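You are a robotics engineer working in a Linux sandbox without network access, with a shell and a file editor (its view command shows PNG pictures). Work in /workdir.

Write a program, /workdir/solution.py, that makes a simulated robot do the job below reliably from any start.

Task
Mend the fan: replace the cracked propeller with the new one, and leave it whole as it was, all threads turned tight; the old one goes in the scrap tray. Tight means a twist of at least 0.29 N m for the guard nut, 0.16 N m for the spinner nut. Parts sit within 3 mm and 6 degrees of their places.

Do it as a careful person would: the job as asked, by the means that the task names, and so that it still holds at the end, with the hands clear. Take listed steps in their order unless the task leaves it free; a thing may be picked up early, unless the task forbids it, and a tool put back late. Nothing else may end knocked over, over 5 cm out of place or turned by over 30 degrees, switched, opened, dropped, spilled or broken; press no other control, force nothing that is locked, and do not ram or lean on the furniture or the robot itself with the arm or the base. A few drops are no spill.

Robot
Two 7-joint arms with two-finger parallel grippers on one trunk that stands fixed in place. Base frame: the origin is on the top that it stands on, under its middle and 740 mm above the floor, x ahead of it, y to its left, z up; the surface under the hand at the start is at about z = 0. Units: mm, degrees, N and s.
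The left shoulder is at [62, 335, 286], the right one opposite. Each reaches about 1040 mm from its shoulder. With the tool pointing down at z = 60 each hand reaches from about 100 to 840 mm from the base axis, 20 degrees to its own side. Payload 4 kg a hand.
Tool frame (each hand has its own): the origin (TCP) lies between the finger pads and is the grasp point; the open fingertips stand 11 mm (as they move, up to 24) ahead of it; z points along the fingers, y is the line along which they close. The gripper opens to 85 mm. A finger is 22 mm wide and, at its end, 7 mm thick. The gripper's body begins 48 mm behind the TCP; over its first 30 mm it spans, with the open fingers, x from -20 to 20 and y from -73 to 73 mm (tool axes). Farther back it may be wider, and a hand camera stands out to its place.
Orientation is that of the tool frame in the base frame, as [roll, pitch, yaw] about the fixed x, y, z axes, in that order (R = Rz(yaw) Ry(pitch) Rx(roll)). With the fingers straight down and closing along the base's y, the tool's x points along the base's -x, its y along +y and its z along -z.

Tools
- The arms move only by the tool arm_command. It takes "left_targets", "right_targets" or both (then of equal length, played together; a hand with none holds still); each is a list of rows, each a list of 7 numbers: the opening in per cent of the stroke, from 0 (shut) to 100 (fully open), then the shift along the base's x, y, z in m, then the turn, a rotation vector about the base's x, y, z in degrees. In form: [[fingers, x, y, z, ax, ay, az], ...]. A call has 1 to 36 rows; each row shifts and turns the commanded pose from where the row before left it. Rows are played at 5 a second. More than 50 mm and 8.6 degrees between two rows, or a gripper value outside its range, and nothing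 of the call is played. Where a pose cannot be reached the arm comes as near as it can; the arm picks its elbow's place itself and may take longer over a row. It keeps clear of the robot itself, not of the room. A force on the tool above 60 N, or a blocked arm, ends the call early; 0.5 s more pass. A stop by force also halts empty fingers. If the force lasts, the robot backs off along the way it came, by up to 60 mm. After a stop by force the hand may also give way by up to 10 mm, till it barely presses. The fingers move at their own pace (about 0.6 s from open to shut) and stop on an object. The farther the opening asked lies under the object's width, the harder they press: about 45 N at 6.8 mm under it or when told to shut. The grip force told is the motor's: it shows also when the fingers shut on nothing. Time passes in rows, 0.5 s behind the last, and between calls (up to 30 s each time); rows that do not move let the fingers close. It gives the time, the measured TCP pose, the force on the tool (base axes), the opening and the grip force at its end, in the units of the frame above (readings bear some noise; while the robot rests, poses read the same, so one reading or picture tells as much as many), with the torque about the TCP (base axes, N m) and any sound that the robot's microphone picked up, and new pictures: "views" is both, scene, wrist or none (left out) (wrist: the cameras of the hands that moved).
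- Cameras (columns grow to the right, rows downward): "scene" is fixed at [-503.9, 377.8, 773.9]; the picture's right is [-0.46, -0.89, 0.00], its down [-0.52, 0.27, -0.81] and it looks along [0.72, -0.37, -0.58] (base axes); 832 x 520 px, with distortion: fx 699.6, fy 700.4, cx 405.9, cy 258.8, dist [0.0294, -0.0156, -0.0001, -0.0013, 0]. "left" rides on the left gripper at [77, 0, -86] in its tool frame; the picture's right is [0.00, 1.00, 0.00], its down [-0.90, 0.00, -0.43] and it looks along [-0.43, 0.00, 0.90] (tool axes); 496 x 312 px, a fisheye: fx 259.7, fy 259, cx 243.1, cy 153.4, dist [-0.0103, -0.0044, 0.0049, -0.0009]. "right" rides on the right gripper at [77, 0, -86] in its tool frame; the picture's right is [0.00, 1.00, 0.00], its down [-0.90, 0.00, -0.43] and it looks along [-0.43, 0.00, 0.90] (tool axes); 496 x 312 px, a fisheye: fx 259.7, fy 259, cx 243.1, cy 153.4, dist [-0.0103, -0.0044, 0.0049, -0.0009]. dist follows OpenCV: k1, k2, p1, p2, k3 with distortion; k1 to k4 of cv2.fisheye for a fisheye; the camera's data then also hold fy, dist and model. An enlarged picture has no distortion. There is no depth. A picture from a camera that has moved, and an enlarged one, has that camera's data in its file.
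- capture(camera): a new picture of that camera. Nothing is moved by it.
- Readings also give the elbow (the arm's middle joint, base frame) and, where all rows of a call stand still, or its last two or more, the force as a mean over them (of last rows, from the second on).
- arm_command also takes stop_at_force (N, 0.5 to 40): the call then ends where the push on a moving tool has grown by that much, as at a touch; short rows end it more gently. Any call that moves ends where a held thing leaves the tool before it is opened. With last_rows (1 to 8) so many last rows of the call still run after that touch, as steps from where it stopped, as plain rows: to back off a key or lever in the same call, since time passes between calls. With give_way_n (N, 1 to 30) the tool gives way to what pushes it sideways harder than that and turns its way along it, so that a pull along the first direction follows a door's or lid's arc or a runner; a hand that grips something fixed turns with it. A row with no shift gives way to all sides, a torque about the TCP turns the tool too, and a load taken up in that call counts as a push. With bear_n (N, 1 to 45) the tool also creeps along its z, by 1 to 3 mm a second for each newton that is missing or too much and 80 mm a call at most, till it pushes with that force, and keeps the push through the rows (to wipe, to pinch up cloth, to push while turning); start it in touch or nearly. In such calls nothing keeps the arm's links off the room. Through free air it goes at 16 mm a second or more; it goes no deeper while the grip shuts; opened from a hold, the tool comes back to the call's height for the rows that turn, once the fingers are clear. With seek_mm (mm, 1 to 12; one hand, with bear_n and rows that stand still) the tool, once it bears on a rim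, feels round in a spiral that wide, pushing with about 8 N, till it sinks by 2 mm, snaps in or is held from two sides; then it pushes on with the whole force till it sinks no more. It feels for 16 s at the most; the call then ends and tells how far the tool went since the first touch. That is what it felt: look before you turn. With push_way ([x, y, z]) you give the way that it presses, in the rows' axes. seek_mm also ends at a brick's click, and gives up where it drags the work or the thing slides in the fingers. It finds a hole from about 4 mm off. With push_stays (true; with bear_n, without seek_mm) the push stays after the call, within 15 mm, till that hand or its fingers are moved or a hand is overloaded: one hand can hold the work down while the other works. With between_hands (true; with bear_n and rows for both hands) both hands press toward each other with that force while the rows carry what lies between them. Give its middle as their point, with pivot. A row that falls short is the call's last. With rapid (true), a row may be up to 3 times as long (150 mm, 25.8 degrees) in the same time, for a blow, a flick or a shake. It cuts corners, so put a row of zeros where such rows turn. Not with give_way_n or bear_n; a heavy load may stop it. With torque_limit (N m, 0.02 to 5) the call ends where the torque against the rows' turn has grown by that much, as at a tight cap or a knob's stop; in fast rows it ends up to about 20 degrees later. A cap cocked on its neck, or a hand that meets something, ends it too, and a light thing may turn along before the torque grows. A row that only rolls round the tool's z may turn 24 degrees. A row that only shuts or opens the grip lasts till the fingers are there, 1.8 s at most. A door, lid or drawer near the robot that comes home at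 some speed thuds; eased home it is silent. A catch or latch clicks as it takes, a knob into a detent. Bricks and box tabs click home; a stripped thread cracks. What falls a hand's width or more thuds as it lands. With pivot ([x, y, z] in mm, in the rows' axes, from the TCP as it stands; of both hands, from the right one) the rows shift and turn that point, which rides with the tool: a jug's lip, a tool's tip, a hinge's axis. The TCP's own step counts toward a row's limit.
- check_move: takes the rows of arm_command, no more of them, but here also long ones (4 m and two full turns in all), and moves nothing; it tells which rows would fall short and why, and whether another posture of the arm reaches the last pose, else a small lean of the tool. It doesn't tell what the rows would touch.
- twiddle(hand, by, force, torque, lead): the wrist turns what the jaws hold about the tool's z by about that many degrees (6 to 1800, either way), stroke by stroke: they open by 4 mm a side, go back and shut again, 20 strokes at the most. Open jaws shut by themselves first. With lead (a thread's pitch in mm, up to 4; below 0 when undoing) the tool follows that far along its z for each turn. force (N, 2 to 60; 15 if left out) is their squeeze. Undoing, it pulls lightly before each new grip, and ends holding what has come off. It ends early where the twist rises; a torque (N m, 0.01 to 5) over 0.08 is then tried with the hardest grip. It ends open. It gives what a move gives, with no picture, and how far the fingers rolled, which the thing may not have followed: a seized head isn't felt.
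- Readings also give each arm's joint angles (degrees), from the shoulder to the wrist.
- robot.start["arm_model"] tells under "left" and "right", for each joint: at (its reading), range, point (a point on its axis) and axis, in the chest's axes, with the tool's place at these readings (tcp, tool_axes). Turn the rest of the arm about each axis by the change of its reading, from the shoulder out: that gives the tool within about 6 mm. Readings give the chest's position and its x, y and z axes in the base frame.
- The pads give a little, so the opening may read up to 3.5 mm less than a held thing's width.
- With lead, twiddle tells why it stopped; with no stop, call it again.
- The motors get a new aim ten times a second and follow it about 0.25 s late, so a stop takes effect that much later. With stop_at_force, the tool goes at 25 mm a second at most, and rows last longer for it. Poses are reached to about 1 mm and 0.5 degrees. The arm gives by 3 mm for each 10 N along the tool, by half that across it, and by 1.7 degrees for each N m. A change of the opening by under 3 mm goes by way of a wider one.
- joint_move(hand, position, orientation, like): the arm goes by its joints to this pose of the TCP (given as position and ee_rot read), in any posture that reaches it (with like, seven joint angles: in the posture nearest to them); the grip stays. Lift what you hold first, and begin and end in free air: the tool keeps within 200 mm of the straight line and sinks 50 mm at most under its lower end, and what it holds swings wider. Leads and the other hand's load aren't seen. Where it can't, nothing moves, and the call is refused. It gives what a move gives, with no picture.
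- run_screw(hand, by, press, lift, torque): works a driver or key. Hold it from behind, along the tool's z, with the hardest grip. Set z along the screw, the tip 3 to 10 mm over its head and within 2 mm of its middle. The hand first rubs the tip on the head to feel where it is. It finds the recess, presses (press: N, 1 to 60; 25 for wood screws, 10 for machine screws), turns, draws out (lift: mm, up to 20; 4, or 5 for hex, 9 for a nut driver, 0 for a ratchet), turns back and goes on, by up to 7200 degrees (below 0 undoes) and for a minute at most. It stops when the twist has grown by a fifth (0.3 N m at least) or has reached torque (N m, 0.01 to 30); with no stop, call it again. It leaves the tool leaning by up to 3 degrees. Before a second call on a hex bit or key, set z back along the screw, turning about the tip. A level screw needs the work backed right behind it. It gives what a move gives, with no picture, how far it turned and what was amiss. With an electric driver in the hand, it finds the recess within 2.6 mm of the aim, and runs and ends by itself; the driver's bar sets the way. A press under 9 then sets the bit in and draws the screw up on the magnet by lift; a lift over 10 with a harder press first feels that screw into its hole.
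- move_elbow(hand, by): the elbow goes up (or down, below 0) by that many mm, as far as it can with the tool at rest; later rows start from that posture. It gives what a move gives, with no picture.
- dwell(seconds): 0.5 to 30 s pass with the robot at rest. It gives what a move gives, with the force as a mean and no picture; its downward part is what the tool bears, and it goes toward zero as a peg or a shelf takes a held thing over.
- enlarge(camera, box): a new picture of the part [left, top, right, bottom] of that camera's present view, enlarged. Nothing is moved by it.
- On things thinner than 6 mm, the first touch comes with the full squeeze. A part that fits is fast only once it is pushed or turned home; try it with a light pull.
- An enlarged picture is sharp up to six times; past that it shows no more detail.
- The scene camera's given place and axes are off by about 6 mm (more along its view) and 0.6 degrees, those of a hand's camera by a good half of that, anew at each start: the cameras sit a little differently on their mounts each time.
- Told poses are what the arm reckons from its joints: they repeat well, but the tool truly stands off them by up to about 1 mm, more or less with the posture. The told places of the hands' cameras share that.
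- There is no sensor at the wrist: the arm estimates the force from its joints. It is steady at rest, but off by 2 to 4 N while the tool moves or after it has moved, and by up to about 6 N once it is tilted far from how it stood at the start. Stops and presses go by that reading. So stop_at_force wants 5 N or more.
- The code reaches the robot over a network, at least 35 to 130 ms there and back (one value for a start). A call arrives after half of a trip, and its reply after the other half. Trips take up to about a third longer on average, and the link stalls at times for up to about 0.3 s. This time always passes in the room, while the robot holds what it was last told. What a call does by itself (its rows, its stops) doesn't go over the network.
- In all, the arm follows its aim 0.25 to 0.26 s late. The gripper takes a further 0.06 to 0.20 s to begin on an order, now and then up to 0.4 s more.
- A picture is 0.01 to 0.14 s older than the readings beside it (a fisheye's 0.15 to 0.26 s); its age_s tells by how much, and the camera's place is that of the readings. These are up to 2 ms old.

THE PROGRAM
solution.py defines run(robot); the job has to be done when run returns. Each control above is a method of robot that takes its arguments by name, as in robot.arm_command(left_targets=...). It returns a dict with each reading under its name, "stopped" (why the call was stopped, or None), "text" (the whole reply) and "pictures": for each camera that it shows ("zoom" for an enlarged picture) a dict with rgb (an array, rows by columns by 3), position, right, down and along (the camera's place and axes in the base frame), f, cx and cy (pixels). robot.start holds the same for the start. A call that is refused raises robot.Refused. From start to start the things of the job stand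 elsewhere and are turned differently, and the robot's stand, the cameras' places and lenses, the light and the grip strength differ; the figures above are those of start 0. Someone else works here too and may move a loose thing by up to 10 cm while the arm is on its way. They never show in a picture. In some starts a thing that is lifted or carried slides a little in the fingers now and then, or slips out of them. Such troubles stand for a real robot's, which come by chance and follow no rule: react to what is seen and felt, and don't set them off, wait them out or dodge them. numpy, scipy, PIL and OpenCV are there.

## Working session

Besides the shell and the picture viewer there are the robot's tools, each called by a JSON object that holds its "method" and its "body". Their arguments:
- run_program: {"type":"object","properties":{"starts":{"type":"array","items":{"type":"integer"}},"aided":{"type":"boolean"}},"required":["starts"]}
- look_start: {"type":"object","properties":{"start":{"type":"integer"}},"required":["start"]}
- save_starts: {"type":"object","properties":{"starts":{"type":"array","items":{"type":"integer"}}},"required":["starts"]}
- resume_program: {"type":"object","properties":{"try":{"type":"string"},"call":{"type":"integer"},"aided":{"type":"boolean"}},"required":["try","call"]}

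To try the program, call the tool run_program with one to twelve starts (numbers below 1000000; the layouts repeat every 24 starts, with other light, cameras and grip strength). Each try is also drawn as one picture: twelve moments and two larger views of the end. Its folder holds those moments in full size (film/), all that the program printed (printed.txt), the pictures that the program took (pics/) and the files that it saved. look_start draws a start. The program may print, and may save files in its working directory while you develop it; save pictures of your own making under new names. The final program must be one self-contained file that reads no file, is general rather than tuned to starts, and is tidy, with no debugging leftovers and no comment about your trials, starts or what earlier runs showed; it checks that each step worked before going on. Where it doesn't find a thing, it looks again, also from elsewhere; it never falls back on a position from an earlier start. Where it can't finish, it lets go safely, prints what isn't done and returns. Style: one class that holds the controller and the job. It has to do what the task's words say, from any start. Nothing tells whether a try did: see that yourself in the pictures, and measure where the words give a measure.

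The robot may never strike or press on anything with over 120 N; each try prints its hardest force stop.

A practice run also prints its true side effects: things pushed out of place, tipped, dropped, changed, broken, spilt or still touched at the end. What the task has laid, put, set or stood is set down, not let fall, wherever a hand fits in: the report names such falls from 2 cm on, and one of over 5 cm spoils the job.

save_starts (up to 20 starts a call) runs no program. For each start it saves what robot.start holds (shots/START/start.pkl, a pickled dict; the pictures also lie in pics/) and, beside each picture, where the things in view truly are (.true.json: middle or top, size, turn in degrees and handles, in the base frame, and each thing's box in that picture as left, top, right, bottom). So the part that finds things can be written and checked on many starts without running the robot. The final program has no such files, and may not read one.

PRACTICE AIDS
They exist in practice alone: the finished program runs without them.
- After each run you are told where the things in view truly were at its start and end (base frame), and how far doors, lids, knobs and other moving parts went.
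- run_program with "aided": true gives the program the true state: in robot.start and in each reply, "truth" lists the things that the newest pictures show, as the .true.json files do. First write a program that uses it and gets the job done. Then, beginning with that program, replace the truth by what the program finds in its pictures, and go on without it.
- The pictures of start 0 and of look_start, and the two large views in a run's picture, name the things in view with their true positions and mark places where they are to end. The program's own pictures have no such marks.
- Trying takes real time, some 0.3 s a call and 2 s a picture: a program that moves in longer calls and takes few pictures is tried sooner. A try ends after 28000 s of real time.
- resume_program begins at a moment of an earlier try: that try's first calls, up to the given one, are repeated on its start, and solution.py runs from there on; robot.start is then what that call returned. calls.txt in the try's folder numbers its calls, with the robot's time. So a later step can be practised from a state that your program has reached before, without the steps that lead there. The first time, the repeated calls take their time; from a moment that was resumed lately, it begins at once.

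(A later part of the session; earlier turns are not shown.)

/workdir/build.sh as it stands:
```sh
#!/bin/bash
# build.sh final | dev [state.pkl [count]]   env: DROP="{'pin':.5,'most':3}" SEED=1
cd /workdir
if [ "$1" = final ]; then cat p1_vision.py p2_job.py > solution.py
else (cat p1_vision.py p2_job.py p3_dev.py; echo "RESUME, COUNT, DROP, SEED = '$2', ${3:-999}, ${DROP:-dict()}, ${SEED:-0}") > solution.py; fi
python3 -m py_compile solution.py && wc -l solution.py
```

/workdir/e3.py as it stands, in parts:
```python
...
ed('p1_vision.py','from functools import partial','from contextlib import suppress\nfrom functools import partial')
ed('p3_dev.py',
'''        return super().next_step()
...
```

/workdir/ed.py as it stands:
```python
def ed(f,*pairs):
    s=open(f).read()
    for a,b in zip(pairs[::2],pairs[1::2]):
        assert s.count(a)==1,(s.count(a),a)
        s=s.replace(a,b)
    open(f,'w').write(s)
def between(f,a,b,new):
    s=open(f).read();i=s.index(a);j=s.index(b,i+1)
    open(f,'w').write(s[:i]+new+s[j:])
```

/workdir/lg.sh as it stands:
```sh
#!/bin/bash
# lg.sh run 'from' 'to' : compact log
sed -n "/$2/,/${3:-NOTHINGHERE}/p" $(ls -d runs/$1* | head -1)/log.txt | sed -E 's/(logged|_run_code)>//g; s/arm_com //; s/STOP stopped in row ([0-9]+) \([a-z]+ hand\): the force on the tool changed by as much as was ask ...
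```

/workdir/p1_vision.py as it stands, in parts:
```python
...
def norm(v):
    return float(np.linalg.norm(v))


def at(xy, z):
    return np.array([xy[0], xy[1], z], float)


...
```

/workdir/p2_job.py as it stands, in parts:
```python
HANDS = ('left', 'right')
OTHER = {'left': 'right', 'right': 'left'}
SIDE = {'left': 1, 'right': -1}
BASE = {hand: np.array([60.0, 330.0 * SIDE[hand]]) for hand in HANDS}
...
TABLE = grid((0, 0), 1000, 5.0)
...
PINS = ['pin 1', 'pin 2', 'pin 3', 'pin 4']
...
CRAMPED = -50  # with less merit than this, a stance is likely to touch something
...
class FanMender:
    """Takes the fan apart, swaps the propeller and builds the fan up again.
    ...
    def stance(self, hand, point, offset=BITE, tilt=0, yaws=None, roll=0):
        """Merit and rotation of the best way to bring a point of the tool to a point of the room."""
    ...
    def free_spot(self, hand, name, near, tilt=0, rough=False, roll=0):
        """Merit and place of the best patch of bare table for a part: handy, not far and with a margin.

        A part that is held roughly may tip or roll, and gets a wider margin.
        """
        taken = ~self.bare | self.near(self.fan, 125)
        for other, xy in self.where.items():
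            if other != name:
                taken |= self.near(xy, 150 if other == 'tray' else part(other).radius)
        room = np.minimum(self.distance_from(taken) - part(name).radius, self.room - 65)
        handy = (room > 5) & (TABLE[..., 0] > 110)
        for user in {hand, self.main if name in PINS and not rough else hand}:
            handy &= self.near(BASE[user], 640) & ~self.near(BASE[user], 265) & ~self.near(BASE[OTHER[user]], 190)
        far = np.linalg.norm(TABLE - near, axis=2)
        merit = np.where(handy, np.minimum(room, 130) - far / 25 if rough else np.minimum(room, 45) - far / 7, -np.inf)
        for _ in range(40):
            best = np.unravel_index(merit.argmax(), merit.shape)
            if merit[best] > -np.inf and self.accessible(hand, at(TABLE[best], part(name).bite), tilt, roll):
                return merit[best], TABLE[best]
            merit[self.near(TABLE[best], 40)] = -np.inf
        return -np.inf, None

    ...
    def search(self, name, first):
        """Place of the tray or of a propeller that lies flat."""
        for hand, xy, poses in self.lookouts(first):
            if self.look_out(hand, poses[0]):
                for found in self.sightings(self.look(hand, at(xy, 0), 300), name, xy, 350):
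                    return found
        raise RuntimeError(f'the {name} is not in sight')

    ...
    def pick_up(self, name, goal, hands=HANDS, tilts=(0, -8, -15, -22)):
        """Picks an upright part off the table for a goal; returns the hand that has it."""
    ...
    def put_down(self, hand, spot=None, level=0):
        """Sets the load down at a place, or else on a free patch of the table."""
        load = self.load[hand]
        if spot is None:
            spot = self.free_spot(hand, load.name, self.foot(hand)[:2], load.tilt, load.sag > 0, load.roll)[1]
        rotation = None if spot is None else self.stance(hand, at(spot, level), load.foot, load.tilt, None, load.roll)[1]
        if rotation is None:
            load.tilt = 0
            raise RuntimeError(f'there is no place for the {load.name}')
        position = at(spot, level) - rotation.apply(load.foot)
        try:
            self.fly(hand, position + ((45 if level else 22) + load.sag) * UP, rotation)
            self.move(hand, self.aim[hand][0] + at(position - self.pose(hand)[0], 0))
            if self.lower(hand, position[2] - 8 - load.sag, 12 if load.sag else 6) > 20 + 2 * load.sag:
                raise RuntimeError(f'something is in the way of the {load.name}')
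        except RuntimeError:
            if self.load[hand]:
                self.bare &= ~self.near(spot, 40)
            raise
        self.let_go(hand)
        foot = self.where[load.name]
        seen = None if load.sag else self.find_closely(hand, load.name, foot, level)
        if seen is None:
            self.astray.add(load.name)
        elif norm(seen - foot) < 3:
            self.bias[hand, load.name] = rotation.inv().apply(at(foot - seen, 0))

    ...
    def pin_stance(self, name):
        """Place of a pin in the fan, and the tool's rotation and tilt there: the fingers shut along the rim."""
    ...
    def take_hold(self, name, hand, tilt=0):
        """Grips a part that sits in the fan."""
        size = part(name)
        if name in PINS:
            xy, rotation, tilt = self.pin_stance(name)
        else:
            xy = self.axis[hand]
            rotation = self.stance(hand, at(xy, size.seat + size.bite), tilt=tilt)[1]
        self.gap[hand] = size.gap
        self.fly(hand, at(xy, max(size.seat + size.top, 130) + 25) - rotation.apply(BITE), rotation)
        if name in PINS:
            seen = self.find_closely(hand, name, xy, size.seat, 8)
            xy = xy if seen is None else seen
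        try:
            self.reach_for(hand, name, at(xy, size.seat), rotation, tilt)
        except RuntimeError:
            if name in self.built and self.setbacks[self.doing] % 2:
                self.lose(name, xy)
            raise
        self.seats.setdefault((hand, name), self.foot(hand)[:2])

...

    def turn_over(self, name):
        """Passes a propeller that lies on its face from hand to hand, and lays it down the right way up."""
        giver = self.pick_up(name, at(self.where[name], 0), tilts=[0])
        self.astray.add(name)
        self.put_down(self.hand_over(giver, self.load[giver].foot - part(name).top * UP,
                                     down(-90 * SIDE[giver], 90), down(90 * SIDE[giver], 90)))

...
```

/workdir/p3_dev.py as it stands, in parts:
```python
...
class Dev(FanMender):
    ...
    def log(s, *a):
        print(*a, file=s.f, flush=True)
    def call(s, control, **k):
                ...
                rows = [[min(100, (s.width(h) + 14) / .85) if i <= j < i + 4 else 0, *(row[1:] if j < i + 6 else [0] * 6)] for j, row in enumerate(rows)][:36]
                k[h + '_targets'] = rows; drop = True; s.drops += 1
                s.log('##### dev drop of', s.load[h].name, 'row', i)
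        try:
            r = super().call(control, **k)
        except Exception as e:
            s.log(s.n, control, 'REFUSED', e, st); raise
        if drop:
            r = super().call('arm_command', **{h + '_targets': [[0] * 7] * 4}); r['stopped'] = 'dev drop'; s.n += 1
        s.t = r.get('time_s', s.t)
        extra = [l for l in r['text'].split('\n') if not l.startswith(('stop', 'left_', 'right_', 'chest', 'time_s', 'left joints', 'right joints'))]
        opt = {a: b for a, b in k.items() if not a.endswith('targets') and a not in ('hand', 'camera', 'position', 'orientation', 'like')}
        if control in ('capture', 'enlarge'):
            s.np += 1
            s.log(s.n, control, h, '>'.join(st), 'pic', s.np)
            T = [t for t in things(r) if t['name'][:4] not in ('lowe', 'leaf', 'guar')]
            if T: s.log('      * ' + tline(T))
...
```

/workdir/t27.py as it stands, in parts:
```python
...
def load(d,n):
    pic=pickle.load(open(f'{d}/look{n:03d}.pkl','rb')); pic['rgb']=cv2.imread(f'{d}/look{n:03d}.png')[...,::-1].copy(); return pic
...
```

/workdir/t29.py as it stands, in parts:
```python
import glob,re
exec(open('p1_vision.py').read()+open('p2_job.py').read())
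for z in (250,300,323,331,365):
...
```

```bash
cd /workdir && python3 - <<'E'
from ed import *
ed('p2_job.py','''        rotation = None if spot is None else self.stance(hand, at(spot, level), load.foot, load.tilt, None, load.roll)[1]
        if rotation is None:
''','''        rotation = None
        if spot is not None:
            rotation = self.stance(hand, at(spot, level), load.foot, load.tilt, roll=load.roll)[1]
        if rotation is None:
''')
ed('p3_dev.py',"r['stopped'] = 'dev drop';","r['stopped'] = s.stop = 'dev drop';")
E
cat > t31.py <<'E'
import pickle,glob,time,re
exec(open('p1_vision.py').read()+open('p2_job.py').read())
np.set_printoptions(precision=0,suppress=True,linewidth=200)
for d in sorted(glob.glob('runs/034*')+glob.glob('runs/038*')):
    L=open(d+'/log.txt').read()
    out=[]
    for step in ('take the pin 3 off','take the dome off','put the pin 1 on','put the pin 4 on'):
        mm=re.search('===== '+step+r' wall \d+ t \S+ call (\d+)',L)
        if not mm: continue
        m=FanMender.__new__(FanMender); m.__dict__.update(pickle.load(open(f'{d}/state{int(mm.group(1)):04d}.pkl','rb')))
        name='pin 3' if 'take' in step else step[8:13]
        o=[]
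        for h in HANDS:
            near=BASE[h]+(250,0)
            for roll in (0,17*SIDE[OTHER[h]]):
                t=time.time()
                me,xy=m.free_spot(h,name,near,0,False,roll)
                o.append('none' if xy is None else f'{norm(xy-BASE[h]):.0f}')
        out.append('/'.join(o))
    print(d[5:],m.fan,m.main,out)
E
python3 t31.py
```

```text
034_start101 [159.  50.] right ['637/none/270/270', '637/none/275/275', '637/457/266/266', '637/457/266/266']
034_start104 [159.  50.] right ['428/428/268/268', '511/511/268/268', '450/450/268/268', '400/400/268/268']
034_start105 [161. -49.] left ['266/266/461/461', '266/266/537/537', '266/266/596/596', '266/266/479/479']
034_start109 [ 160. -150.] left ['267/267/362/362', '267/267/420/420']
034_start85 [ 160. -149.] left ['269/268/362/362', '269/266/354/354', '269/267/362/362', '269/268/362/362']
034_start87 [ 160. -151.] left ['265/265/370/370', '265/265/370/370', '265/265/443/443', '265/265/389/389']
034_start88 [159. 151.] right ['470/470/265/265', '470/470/265/265', '523/523/265/265', '378/378/265/265']
034_start90 [160.  50.] right ['513/513/298/298', '526/526/298/298', '583/609/295/295', '457/457/295/295']
034_start91 [ 161. -150.] left ['280/581/378/378', '280/592/364/364', '280/631/413/413', '271/563/373/373']
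034_start93 [ 191. -100.] left ['266/266/266/638', '266/266/266/624', '266/266/282/282', '266/266/266/266']
034_start94 [161. 150.] right ['633/634/266/266', '633/none/266/266', '594/none/266/266', '636/637/267/267']
034_start98 [159.  51.] right ['507/507/326/326', '507/507/326/326', '507/507/323/323', '507/507/277/277']
038_start121 [161.  50.] right ['637/none/267/267', '615/none/267/267', '637/none/329/329']
038_start123 [160.  50.] right ['511/511/265/265', '511/511/265/265', '429/429/265/265', '511/511/265/265']
038_start125 [159.  52.] right ['637/444/268/268', '637/444/268/268', '637/444/266/266', '637/444/266/266']
038_start127 [ 160. -151.] left ['266/266/307/387', '266/266/320/320', '266/266/307/332', '266/266/307/387']
038_start129 [159. -49.] left ['267/267/538/538', '267/267/445/535', '267/267/445/459', '267/267/481/481']
038_start131 [159.  50.] right ['598/633/270/270', '598/633/270/270', '598/633/275/275', '598/633/270/270']
038_start133 [ 159. -150.] left ['266/265/361/361', '266/267/428/428', '266/266/361/361', '266/265/361/361']
038_start135 [ 160. -149.] left ['265/265/389/389', '265/265/385/385', '265/265/428/428', '265/265/389/389']
038_start138 [159.  51.] right ['513/513/298/298', '556/556/298/298', '556/556/303/303', '462/462/303/303']
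038_start140 [161.  51.] right ['421/524/309/309', '421/524/309/309', '421/578/324/324', '421/481/324/324']
038_start142 [161. 149.] right ['637/none/267/267']
038_start88 [159. 151.] right ['463/463/265/265', '463/463/265/265']
```

```bash
cd /workdir && python3 - <<'E'
from ed import *
J='p2_job.py'
ed(J,'''        A part that is held roughly may tip or roll, and gets a wider margin.
        """
''','''        A part that is held roughly may tip or roll, and gets a wider margin. A pin should stand where
        the main hand can take it.
        """
''',
'''        handy = (room > 5) & (TABLE[..., 0] > 110)
        for user in {hand, self.main if name in PINS and not rough else hand}:
            handy &= self.near(BASE[user], 640) & ~self.near(BASE[user], 265) & ~self.near(BASE[OTHER[user]], 190)
        far = np.linalg.norm(TABLE - near, axis=2)
        merit = np.where(handy, np.minimum(room, 130) - far / 25 if rough else np.minimum(room, 45) - far / 7, -np.inf)
        for _ in range(40):
''','''        handy = {user: self.near(BASE[user], 640) & ~self.near(BASE[user], 265) & ~self.near(BASE[OTHER[user]], 190)
                 for user in HANDS}
        far = np.linalg.norm(TABLE - near, axis=2)
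        merit = np.minimum(room, 130) - far / 25 if rough else np.minimum(room, 45) - far / 7
        merit += 200 * handy[self.main] * (name in PINS and not rough)
        merit[~handy[hand] | (room <= 5) | (TABLE[..., 0] <= 110)] = -np.inf
        for _ in range(60):
''',
'''            xy, rotation, tilt = self.pin_stance(name)
            hand = self.pick_up(name, at(xy, size.seat), [self.main], [tilt])
''','''            xy, rotation, tilt = self.pin_stance(name)
            if self.stance(self.main, at(self.where[name], size.bite), tilt=tilt)[0] <= CRAMPED:
                return self.pass_on(name)
            hand = self.pick_up(name, at(xy, size.seat), [self.main], [tilt])
''',
'''    def turn_over(self, name):
''','''    def pass_on(self, name):
        """Has the other hand bring a pin into the main hand's reach."""
        self.put_down(self.pick_up(name, at(self.where[name], 0), [OTHER[self.main]]))
        self.setbacks[self.doing] += 1

    def turn_over(self, name):
''')
E
cat > t31.py <<'E'
import pickle,glob,time,re
exec(open('p1_vision.py').read()+open('p2_job.py').read())
np.set_printoptions(precision=0,suppress=True,linewidth=200)
for d in sorted(glob.glob('runs/034*')+glob.glob('runs/038*')):
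    L=open(d+'/log.txt').read()
    out=[]
    for step in ('take the pin 3 off','take the dome off','put the pin 1 on','put the pin 4 on'):
        mm=re.search('===== '+step+r' wall \d+ t \S+ call (\d+)',L)
        if not mm: continue
        m=FanMender.__new__(FanMender); m.__dict__.update(pickle.load(open(f'{d}/state{int(mm.group(1)):04d}.pkl','rb')))
        name='pin 3' if 'take' in step else step[8:13]
        o=[]
        h=OTHER[m.main]
        near=BASE[h]+(250,0)
        for roll in (0,17*SIDE[OTHER[h]]):
            t=time.time()
            me,xy=m.free_spot(h,name,near,0,False,roll)
            o.append('none' if xy is None else f'{norm(xy-BASE[h]):.0f},{norm(xy-BASE[m.main]):.0f}'+str([round(max(m.stance(m.main,at(xy,20),tilt=t)[0],-99)) for t in {m.pin_stance(p)[2] for p in PINS}]).replace(' ',''))
        out.append(' '.join(o))
    print(d[5:],m.main,' | '.join(out))
E
time python3 t31.py
```

```text
034_start101 right 637,517[2,7] 265,831[-99,-99] | 637,517[2,7] 265,831[-99,-99] | 637,510[8,12] 457,265[-7,-22] | 637,510[8,12] 457,265[-7,-22]
034_start104 right 428,486[26] 428,486[26] | 511,542[28] 511,542[28] | 450,499[26] 450,499[26] | 400,468[17] 400,468[17]
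034_start105 left 461,326[4] 461,326[4] | 537,278[23] 537,278[23] | 596,266[24] 596,266[24] | 479,301[3] 479,301[3]
034_start109 left 362,634[30,25] 362,634[30,25] | 420,638[28,24] 420,638[28,24]
034_start85 left 362,634[30,25] 362,634[30,25] | 354,640[29,25] 354,640[29,25] | 362,634[25,22] 362,634[25,22] | 362,634[30,25] 362,634[30,25]
034_start87 left 370,312[3,19,7] 370,312[3,19,7] | 370,312[3,19,7] 370,312[3,19,7] | 443,312[13,11,8] 443,312[13,11,8] | 389,344[15,2,10] 389,344[15,2,10]
034_start88 right 470,477[28,28,28] 470,477[28,28,28] | 470,477[24,26,23] 470,477[24,26,23] | 523,529[28,30,21] 523,529[28,30,21] | 378,478[22,15,22] 378,478[22,15,22]
034_start90 right 513,444[29,29] 513,444[29,29] | 526,414[28,27] 526,414[28,27] | 583,542[14,26] 609,522[25,26] | 457,403[26,19] 457,403[26,19]
034_start91 left 378,638[30,25] 378,638[30,25] | 364,592[29,29] 364,592[29,29] | 413,639[30,25] 413,639[30,25] | 373,635[30,25] 373,635[30,25]
034_start93 left 266,638[17] 638,277[16] | 266,638[-7] 624,293[1] | 282,608[11] 282,608[11] | 266,638[28] 266,596[2]
034_start94 right 633,505[21,22,14] 634,466[29,30,20] | 633,512[16,16,17] 268,890[-99,-99,-99] | 594,484[13,6,7] 268,890[-99,-99,-99] | 636,503[21,23,9] 637,464[29,30,20]
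034_start98 right 507,437[28] 507,437[28] | 507,437[28] 507,437[28] | 507,437[28] 507,437[28] | 507,437[28] 507,437[28]
038_start121 right 637,517[8,9] 269,875[-99,-99] | 615,503[5,-4] 269,875[-99,-99] | 637,510[12,14] 269,875[-99,-99]
038_start123 right 511,542[29,29] 511,542[29,29] | 511,542[29,29] 511,542[29,29] | 429,500[21,20] 429,500[21,20] | 511,542[29,29] 511,542[29,29]
038_start125 right 637,510[7] 444,269[-24] | 637,510[7] 444,269[-24] | 637,510[7] 444,269[-24] | 637,510[7] 444,269[-24]
038_start127 left 307,570[5,18] 387,395[4,-6] | 320,611[13,7] 320,611[13,7] | 307,570[5,18] 332,638[19,21] | 307,570[5,18] 387,395[4,-6]
038_start129 left 538,267[21] 538,267[21] | 445,345[-6] 535,274[21] | 445,345[-6] 459,268[-6] | 481,304[16] 481,304[16]
038_start131 right 598,515[21] 633,505[19] | 598,515[21] 633,505[19] | 598,515[21] 633,505[19] | 598,515[21] 633,505[19]
038_start133 left 361,638[30,25] 361,638[30,25] | 428,633[28,25] 428,633[28,25] | 361,638[30,25] 361,638[30,25] | 361,638[30,25] 361,638[30,25]
038_start135 left 389,344[14,9,12] 389,344[14,9,12] | 385,340[11,9,17] 385,340[11,9,17] | 428,267[21,22,22] 428,267[21,22,22] | 389,344[14,9,12] 389,344[14,9,12]
038_start138 right 513,444[29,30] 513,444[29,30] | 556,506[30,30] 556,506[30,30] | 556,506[30,30] 556,506[30,30] | 462,393[28,22] 462,393[28,22]
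038_start140 right 421,413[-4] 524,378[10] | 421,413[-4] 524,378[10] | 421,413[-4] 578,403[21] | 421,413[-4] 481,364[24]
038_start142 right 637,530[-4,2,-3] 268,890[-99,-99,-99]
038_start88 right 463,477[28,29,26] 463,477[28,29,26] | 463,477[25,28,24] 463,477[25,28,24]
real	0m29.899s
user	0m26.320s
sys	0m3.731s
```

```bash
cd /workdir && awk 'length>120 {print FILENAME": "FNR": "length}' p1_vision.py p2_job.py; ls runs/038_start121/state03*; ./build.sh dev /workdir/runs/038_start121/state0337.pkl
```

```text
runs/038_start121/state0307.pkl
runs/038_start121/state0311.pkl
runs/038_start121/state0337.pkl
runs/038_start121/state0369.pkl
runs/038_start121/state0370.pkl
runs/038_start121/state0371.pkl
runs/038_start121/state0373.pkl
runs/038_start121/state0374.pkl
runs/038_start121/state0376.pkl
runs/038_start121/state0377.pkl
runs/038_start121/state0378.pkl
runs/038_start121/state0379.pkl
runs/038_start121/state0380.pkl
runs/038_start121/state0381.pkl
runs/038_start121/state0382.pkl
runs/038_start121/state0388.pkl
runs/038_start121/state0389.pkl
1681 solution.py
```

{"method": "resume_program", "body": {"try": "038_start121", "call": 337, "aided": true}}

```text
start 121: the program ran to its end; ended at 1066 s after 99 calls; force stops 0; side effects: none; picture: runs/039_start121/film.png
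truly, at the start (base frame, mm): lower wire guard middle [160.0, 50.0, 90.0], turned -90.0 degrees; new propeller middle [109.0, -158.0, 13.0], turned -149.0 degrees; domed wire guard middle [160.0, 50.0, 137.0], turned -90.0 degrees; guard nut middle [160.0, 50.0, 79.0], turned -90.0 degrees; rim pin middle [232.0, -22.0, 111.0], turned -90.0 degrees; rim pin middle [232.0, 122.0, 111.0], turned -90.0 degrees; rim pin middle [88.0, 122.0, 111.0], turned -90.0 degrees; rim pin middle [88.0, -22.0, 111.0], turned -90.0 degrees; cracked propeller middle [157.0, 45.0, 107.0], turned -90.0 degrees; scrap top [356.0, -193.0, 4.0], turned -80.0 degrees; leaflet middle [413.0, 228.0, 133.0], turned -80.0 degrees; scrap tray middle [356.0, -193.0, 15.0], turned -80.0 degrees
truly, at the end (base frame, mm): lower wire guard middle [160.0, 50.0, 90.0], turned -90.0 degrees; new propeller middle [155.0, 52.0, 107.0], turned -170.0 degrees; domed wire guard middle [160.0, 50.0, 137.0], turned -90.0 degrees; guard nut middle [160.0, 50.0, 79.0], turned -106.0 degrees; spinner nut middle [160.0, 50.0, 135.0], turned 104.0 degrees; rim pin middle [232.0, -22.0, 111.0], turned -105.0 degrees; rim pin middle [232.0, 122.0, 111.0], turned -90.0 degrees; rim pin middle [88.0, 122.0, 111.0], turned -90.0 degrees; rim pin middle [88.0, -22.0, 111.0], turned 125.0 degrees; cracked propeller middle [351.0, -196.0, 17.0], turned -134.0 degrees; scrap top [356.0, -193.0, 4.0], turned -80.0 degrees; leaflet middle [413.0, 228.0, 133.0], turned -80.0 degrees; scrap tray middle [356.0, -193.0, 15.0], turned -80.0 degrees
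The fan is mended.
calls 436 pics 52 t 1066.3 dev drops 0
```

```bash
cd /workdir && W=210 ./lg.sh 039_start121 'hand_over>let_go' '===== look' | grep -v "settle" | sed -E 's/ F \[[^]]*\]//' | head -110; ./build.sh dev /workdir/runs/038_start123/state0253.pkl 1
```

```text
363 t=949.6 r let_go>grip  p [380.2,-12.7,400.3] r [180.0,-44.8,90.0] w 28.0 q [13,5,-4,101,-47,67,89]  
364 t=950.9 r let_go>move  p [380.0,-45.2,431.9] r [179.9,-44.8,90.1] w 28.0 q [10,2,-2,98,-46,75,89]  
365 t=955.1 r rest>swing  p [339.0,-330.0,430.2] r [179.9,0.1,0.4] w 28.0 q [-8,-4,-7,88,0,96,1]  
366 t=958.0 l rest>swing  p [302.5,469.1,430.2] r [-179.8,0.2,29.9] w 17.5 q [-7,-5,20,89,2,96,-3]  
      + held [ 1.1 -2.7 25.2] tilt 19 at [302.0,472.0,405.0]
367 t=960.7 l put_down>fly  p [251.8,533.5,219.9] r [163.2,-0.1,45.2] w 17.5 q [-26,6,43,122,-22,62,36]  
      + held [ 0.4 -2.  25.4] tilt 2 at [256.0,530.0,195.0]
368 t=962.2 l fly>move  p [251.5,533.5,62.3] r [163.2,-0.1,45.2] w 17.5 q [-40,31,34,135,-54,40,74]  
      + held [ 1.4 -2.6 25.7] tilt 2 at [256.0,531.0,37.0]
369 t=963.9 l put_down>move  p [250.7,534.4,62.4] r [163.2,-0.1,45.2] w 17.5 q [-40,31,34,135,-54,41,74]  
      + held [ 1.3 -2.8 25.7] tilt 2 at [255.0,532.0,37.0]
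370 t=965.9 l advance>move {'saf': 6} p [250.2,534.6,38.8] r [163.2,-0.1,45.2] w 17.5 q [-43,35,30,136,-60,38,80] TOUCH7 
      + held [ 0.8 -2.8 25.1] tilt 2 at [254.0,532.0,14.0]
371 t=966.9 l advance>move {'saf': 6} p [250.3,534.7,38.8] r [163.2,-0.1,45.2] w 17.5 q [-43,35,30,136,-60,38,80] TOUCH2 
      + held [ 1.4 -2.2 25.3] tilt 2 at [255.0,532.0,14.0]
372 t=968.2 l let_go>grip  p [250.3,534.7,38.7] r [163.2,-0.1,45.2] w 34.0 q [-43,35,30,136,-60,38,80]  
373 t=969.8 l let_go>move  p [240.9,543.2,81.8] r [163.2,-0.1,45.2] w 34.0 q [-40,28,36,133,-48,44,70]  
374 enlarge left look>look pic 45
   put pin 3 [254.47 530.68] bias [0.14 1.73 0.53] astray set()
===== put the pin 3 on wall 32980 t 969.8 call 374
   chose left 0 [30,30]
375 t=971.3 l fly>move  p [240.6,543.3,103.6] r [163.2,0.2,45.3] w 28.0 q [-38,24,39,132,-42,47,64]  
376 t=972.6 l pick_up>fly  p [254.7,530.1,97.8] r [179.8,0.1,46.1] w 28.0 q [-10,22,46,135,-30,33,34]  
377 t=973.5 l fly>move  p [254.3,530.7,84.7] r [179.8,0.1,46.1] w 28.0 q [-13,24,43,136,-34,30,38]  
378 enlarge left look>look pic 46
381 t=977.5 l advance>move {'saf': 6} p [252.9,531.3,40.1] r [179.8,0.2,46.1] w 28.0 q [-24,31,30,138,-46,21,49]  
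382 t=978.6 l close_on>grip  p [253.4,532.2,40.1] r [179.8,0.2,46.1] w 15.5 q [-24,31,30,138,-46,21,49]  
   load pin 3 [-0.44  0.   40.1 ] foot [253.24 531.55   0.  ]
383 t=979.9 l lift>move  p [253.6,531.8,51.7] r [179.8,0.1,46.1] w 15.5 q [-21,29,34,137,-43,24,46]  
      + held [ 0.5  0.1 26.7] tilt 0 at [254.0,532.0,25.0]
384 t=982.0 l fly>move  p [253.0,532.2,276.2] r [-179.9,0.0,46.1] w 15.5 q [14,-5,57,115,5,68,-5]  
      + held [-0.1  0.2 27.2] tilt 0 at [253.0,532.0,249.0]
385 t=987.7 l put_down>fly  p [520.3,-111.4,262.2] r [180.0,0.2,-73.7] w 15.2 q [49,51,19,37,-14,94,36]  
      + held [ 0.6  0.5 27.2] tilt 0 at [520.0,-112.0,235.0]
386 t=989.5 l fly>move  p [519.9,-110.9,61.9] r [-179.9,0.2,-73.6] w 15.2 q [51,58,17,59,-16,65,39]  
      + held [ 0.2 -0.  26.9] tilt 0 at [520.0,-111.0,35.0]
387 t=990.4 l put_down>move  p [520.0,-110.8,62.1] r [-180.0,0.2,-73.6] w 15.2 q [51,58,17,59,-16,65,39]  
      + held [ 0.3  0.1 27.1] tilt 0 at [520.0,-111.0,35.0]
388 t=992.3 l advance>move {'saf': 6} p [520.6,-111.4,40.7] r [-180.0,0.2,-73.6] w 15.2 q [51,60,17,59,-16,63,39] TOUCH7 
      + held [ 0.8 -0.2 26.7] tilt 0 at [521.0,-112.0,14.0]
389 t=993.4 l advance>move {'saf': 6} p [521.1,-111.7,40.7] r [-180.0,0.2,-73.6] w 15.2 q [51,60,16,59,-16,63,39] TOUCH3 
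      + held [ 0.4  0.2 26.7] tilt 0 at [521.0,-112.0,14.0]
390 t=994.7 l let_go>grip  p [521.1,-111.7,40.6] r [-180.0,0.2,-73.6] w 28.5 q [51,60,16,59,-16,63,39]  
391 t=996.0 l let_go>move  p [520.8,-111.9,85.9] r [-179.9,0.2,-73.6] w 28.5 q [51,57,17,57,-15,68,38]  
392 enlarge left look>look pic 47
   put pin 3 [ 520.94 -111.14] bias [-0.28 -1.58 -0.  ] astray set()
===== put the pin 3 on wall 33010 t 996.0 call 392
   chose right 0 [10,3]
393 t=998.4 l rise>move  p [520.5,-111.8,323.7] r [-179.9,0.2,-73.6] w 28.5 q [46,54,15,18,-13,109,32]  
394 t=1002.6 l rest>swing  p [301.8,469.6,429.8] r [180.0,0.1,29.9] w 28.5 q [25,-9,46,89,6,97,-8]  
395 t=1005.7 joint_m l fly>rest  p [302.2,469.9,430.5] r [180.0,0.0,29.9] w 28.5 q [-27,-4,3,88,0,96,0]  
396 t=1008.6 r put_on>pick_up>fly  p [520.0,-111.3,291.7] r [179.7,-0.2,-79.4] w 28.0 q [23,29,-4,71,2,80,-106]  
397 t=1010.6 r fly>move  p [519.8,-110.8,84.6] r [179.8,0.2,-79.3] w 28.0 q [22,41,-4,91,4,48,-107]  
398 enlarge right look>look pic 48
401 t=1014.5 r advance>move {'saf': 6} p [521.3,-110.3,40.0] r [179.9,0.2,-79.3] w 28.0 q [23,46,-4,92,4,43,-107]  
402 t=1015.8 r close_on>grip  p [521.3,-110.3,40.0] r [179.9,0.2,-79.3] w 15.5 q [23,46,-4,92,4,43,-107]  
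   load pin 3 [ 0.64 -0.   40.  ] foot [ 521.58 -110.75    0.  ]
403 t=1017.1 r lift>move  p [521.2,-110.6,52.0] r [179.9,0.2,-79.3] w 15.5 q [23,44,-4,92,3,44,-107]  
      + held [ 1.4  0.4 26. ] tilt 0 at [521.0,-112.0,26.0]
404 t=1019.1 r fly>move  p [520.9,-110.9,262.4] r [179.9,0.2,-79.3] w 15.5 q [22,30,-5,75,2,75,-106]  
      + held [ 2.2  0.2 26.4] tilt 0 at [521.0,-113.0,236.0]
405 t=1023.5 r put_on>fit>fly  p [85.5,-23.0,199.4] r [179.9,0.0,45.5] w 15.5 q [50,12,-40,119,10,53,-50]  
      + held [ 1.8  0.3 26.4] tilt 0 at [87.0,-22.0,173.0]
406 t=1024.6 r fly>move  p [85.7,-22.2,159.2] r [179.9,0.0,45.4] w 15.5 q [54,17,-38,123,14,45,-56]  
      + held [ 1.8  0.  26.2] tilt 0 at [87.0,-21.0,133.0]
      + held [ 1.6 -0.3 26.4] tilt 0 at [88.0,-22.0,133.0]
408 t=1027.5 r advance>move {'saf': 18} p [86.8,-23.1,136.7] r [179.9,0.0,44.9] w 15.5 q [55,20,-38,125,18,41,-60] TOUCH7 ['heard: snap']
      + held [ 1.6  0.  25.7] tilt 1 at [88.0,-22.0,111.0]
409 t=1028.7 r advance>move {'saf': 18} p [86.7,-23.0,136.7] r [179.9,0.0,44.9] w 15.5 q [55,20,-38,125,18,41,-60] TOUCH3 
      + held [ 1.6  0.2 25.7] tilt 1 at [88.0,-22.0,111.0]
410 t=1029.9 r put_on>let_go>grip  p [86.7,-23.1,136.6] r [179.9,0.0,44.9] w 28.5 q [55,20,-38,125,18,41,-60]  
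411 t=1031.4 r put_on>let_go>move  p [86.4,-23.4,181.7] r [179.9,0.0,44.9] w 28.5 q [50,14,-41,121,12,49,-54]  
===== put the pin 4 on wall 33054 t 1031.4 call 411
   chose right 0 [8,2]
412 t=1032.8 r fly>move  p [86.7,-22.7,235.2] r [179.9,0.0,44.9] w 28.5 q [47,8,-42,114,7,60,-47]  
413 t=1035.6 r put_on>pick_up>fly  p [210.5,210.9,291.4] r [-180.0,0.2,89.6] w 28.5 q [56,42,-44,57,28,90,-2]  
414 t=1037.5 r fly>move  p [209.7,210.4,85.0] r [-180.0,0.2,89.5] w 28.5 q [55,53,-39,78,35,61,-9]  
415 enlarge right look>look pic 49
418 t=1041.4 r advance>move {'saf': 6} p [210.1,210.9,39.6] r [-180.0,0.2,89.5] w 28.5 q [56,56,-36,79,36,56,-11]  
420 t=1043.5 r close_on>grip  p [211.0,210.4,40.0] r [-180.0,0.1,89.5] w 16.0 q [56,56,-36,80,36,56,-11]  
   load pin 4 [-0.07 -0.   40.  ] foot [210.12 210.27   0.  ]
421 t=1044.8 r lift>move  p [210.2,210.6,52.6] r [-180.0,0.1,89.5] w 16.0 q [55,55,-37,79,36,58,-10]  
      + held [ 1.4 -0.2 25.6] tilt 0 at [210.0,212.0,27.0]
422 t=1046.8 r fly>move  p [210.2,210.1,261.4] r [179.9,-0.1,89.5] w 16.0 q [55,43,-43,62,28,84,-3]  
      + held [ 1.9 -0.3 25.4] tilt 0 at [210.0,212.0,236.0]
423 t=1049.1 r put_on>fit>fly  p [233.3,-23.2,198.9] r [-180.0,0.1,135.2] w 16.0 q [14,26,-63,111,27,59,46]  
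      + held [ 1.8 -0.1 25.9] tilt 0 at [232.0,-22.0,173.0]
424 t=1050.2 r fly>move  p [232.7,-22.7,158.5] r [-180.0,0.1,135.2] w 16.0 q [18,30,-59,115,32,53,41]  
      + held [ 1.   0.  25.5] tilt 0 at [232.0,-22.0,133.0]
425 t=1052.3 r advance>move {'saf': 18} p [233.2,-23.0,136.3] r [-180.0,0.1,135.2] w 16.0 q [20,32,-56,117,35,50,39] TOUCH7 ['heard: snap']
      + held [ 1.6 -0.1 25.3] tilt 0 at [232.0,-22.0,111.0]
426 t=1053.5 r advance>move {'saf': 18} p [233.3,-23.0,136.3] r [-180.0,0.1,135.1] w 16.0 q [20,32,-56,117,35,50,39] TOUCH3 
      + held [ 1.7 -0.2 25.3] tilt 0 at [232.0,-22.0,111.0]
427 t=1054.6 r put_on>let_go>grip  p [233.3,-23.0,136.2] r [-180.0,0.1,135.1] w 28.5 q [20,32,-56,117,35,50,39]  
428 t=1056.1 r put_on>let_go>move  p [233.1,-22.8,181.4] r [-180.0,0.1,135.1] w 28.5 q [16,27,-61,113,29,56,44]  
===== look the fan over wall 33086 t 1056.1 call 428
1681 solution.py
```

{"method": "resume_program", "body": {"try": "038_start123", "call": 253, "aided": true}}

```text
start 123: the program ran to its end; ended at 797 s after 25 calls; force stops 0; side effects: none; picture: runs/040_start123/film.png
truly, at the start (base frame, mm): lower wire guard middle [160.0, 50.0, 90.0], turned -90.0 degrees; new propeller middle [26.0, -172.0, 13.0], turned 55.0 degrees; domed wire guard middle [160.0, 50.0, 137.0], turned -90.0 degrees; guard nut middle [160.0, 50.0, 79.0], turned -90.0 degrees; spinner nut middle [160.0, 50.0, 135.0], turned -90.0 degrees; rim pin middle [232.0, -22.0, 111.0], turned -90.0 degrees; rim pin middle [232.0, 122.0, 111.0], turned -90.0 degrees; rim pin middle [88.0, 122.0, 111.0], turned -90.0 degrees; rim pin middle [88.0, -22.0, 111.0], turned -90.0 degrees; cracked propeller middle [157.0, 45.0, 107.0], turned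 -90.0 degrees; scrap top [338.0, -136.0, 4.0], turned -60.0 degrees; leaflet middle [442.0, 373.0, 133.0], turned -101.0 degrees; scrap tray middle [338.0, -136.0, 15.0], turned -60.0 degrees
truly, at the end (base frame, mm): lower wire guard middle [160.0, 50.0, 90.0], turned -90.0 degrees; new propeller middle [155.0, 52.0, 107.0], turned -177.0 degrees; domed wire guard middle [160.0, 50.0, 137.0], turned -90.0 degrees; guard nut middle [160.0, 50.0, 79.0], turned -102.0 degrees; spinner nut middle [160.0, 50.0, 135.0], turned 107.0 degrees; rim pin middle [332.0, 57.0, 14.0], turned 145.0 degrees; rim pin middle [392.0, 51.0, 14.0], turned -131.0 degrees; rim pin middle [211.0, 212.0, 14.0], turned -150.0 degrees; rim pin middle [472.0, 26.0, 14.0], turned -109.0 degrees; cracked propeller middle [333.0, -139.0, 17.0], turned -130.0 degrees; scrap top [338.0, -136.0, 4.0], turned -60.0 degrees; leaflet middle [442.0, 373.0, 133.0], turned -101.0 degrees
The fan is mended.
calls 278 pics 33 t 796.8 dev drops 0
```

```bash
cd /workdir && W=150 ./lg.sh 040_start123 'put_on>fit>fly' 'clear the' | sed -E 's/ F \[[^]]*\]//' | head -20; ./build.sh dev; cp p1_vision.py p1_v6.py; cp p2_job.py p2_v6.py
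```

```text
266 t=771.7 l fly>move  p [200.0,555.3,365.1] r [180.0,-0.3,53.3] w 40.4 q [-6,-11,42,103,8,85,-6]  
      + held [-1.1 -0.6 48.1] tilt 0 at [199.0,555.0,317.0]
267 t=777.0 l put_on>fit>fly  p [159.3,48.6,260.6] r [180.0,-0.1,-75.4] w 40.4 q [48,3,-23,113,1,64,4]  
      + held [-1.5 -0.1 48.6] tilt 0 at [159.0,50.0,212.0]
268 t=778.1 l fly>move  p [159.9,48.4,206.7] r [180.0,-0.1,-75.3] w 40.4 q [49,8,-23,120,4,53,1]  
      + held [-1.6 -0.5 48.7] tilt 0 at [160.0,50.0,158.0]
269 t=780.0 l advance>move {'saf': 6} p [160.1,48.5,184.9] r [180.0,-0.1,-75.3] w 40.4 q [53,10,-20,122,4,49,0] TOUCH7 
      + held [-1.6 -0.3 47.9] tilt 0 at [160.0,50.0,137.0]
270 t=781.0 l advance>move {'saf': 6} p [160.1,48.5,184.9] r [180.0,-0.1,-75.2] w 40.4 q [53,10,-20,122,4,49,0] TOUCH2 
      + held [-1.6 -0.3 47.9] tilt 0 at [160.0,50.0,137.0]
271 t=787.3 l put_on>fit {'bear_n': 10,'seek_mm': 6} p [159.2,49.2,185.3] r [-179.6,0.0,-75.9] w 40.8 q [53,10,-20,122,5,49,0] STOP 
      + held [-0.8  0.3 48.3] tilt 0 at [159.0,50.0,137.0]
272 t=788.3 l advance>move {'saf': 6} p [159.5,49.2,185.0] r [-179.8,0.0,-75.9] w 40.8 q [53,10,-20,122,5,49,0] TOUCH2 
      + held [-0.7 -0.5 48. ] tilt 0 at [160.0,50.0,137.0]
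273 t=789.6 l put_on>let_go>grip  p [159.5,49.3,184.9] r [-179.8,0.0,-75.9] w 61.6 q [53,10,-20,122,5,49,0]  
274 t=791.0 l put_on>let_go>move  p [158.9,49.4,229.8] r [-179.8,-0.1,-75.9] w 61.6 q [51,5,-21,117,2,58,3]  
275 t=792.4 l fly>move  p [158.6,49.1,260.2] r [-179.8,0.0,-75.9] w 85.2 q [51,3,-20,113,1,64,4]  
276 t=793.4 l put_on>dome_seated>fly  p [159.9,50.0,330.2] r [-179.8,-0.2,-70.4] w 85.2 q [50,-1,-20,103,0,78,1]  
277 capture left look>look pic 33
===== clear the hands wall 34475 t 793.4 call 277
1681 solution.py
```

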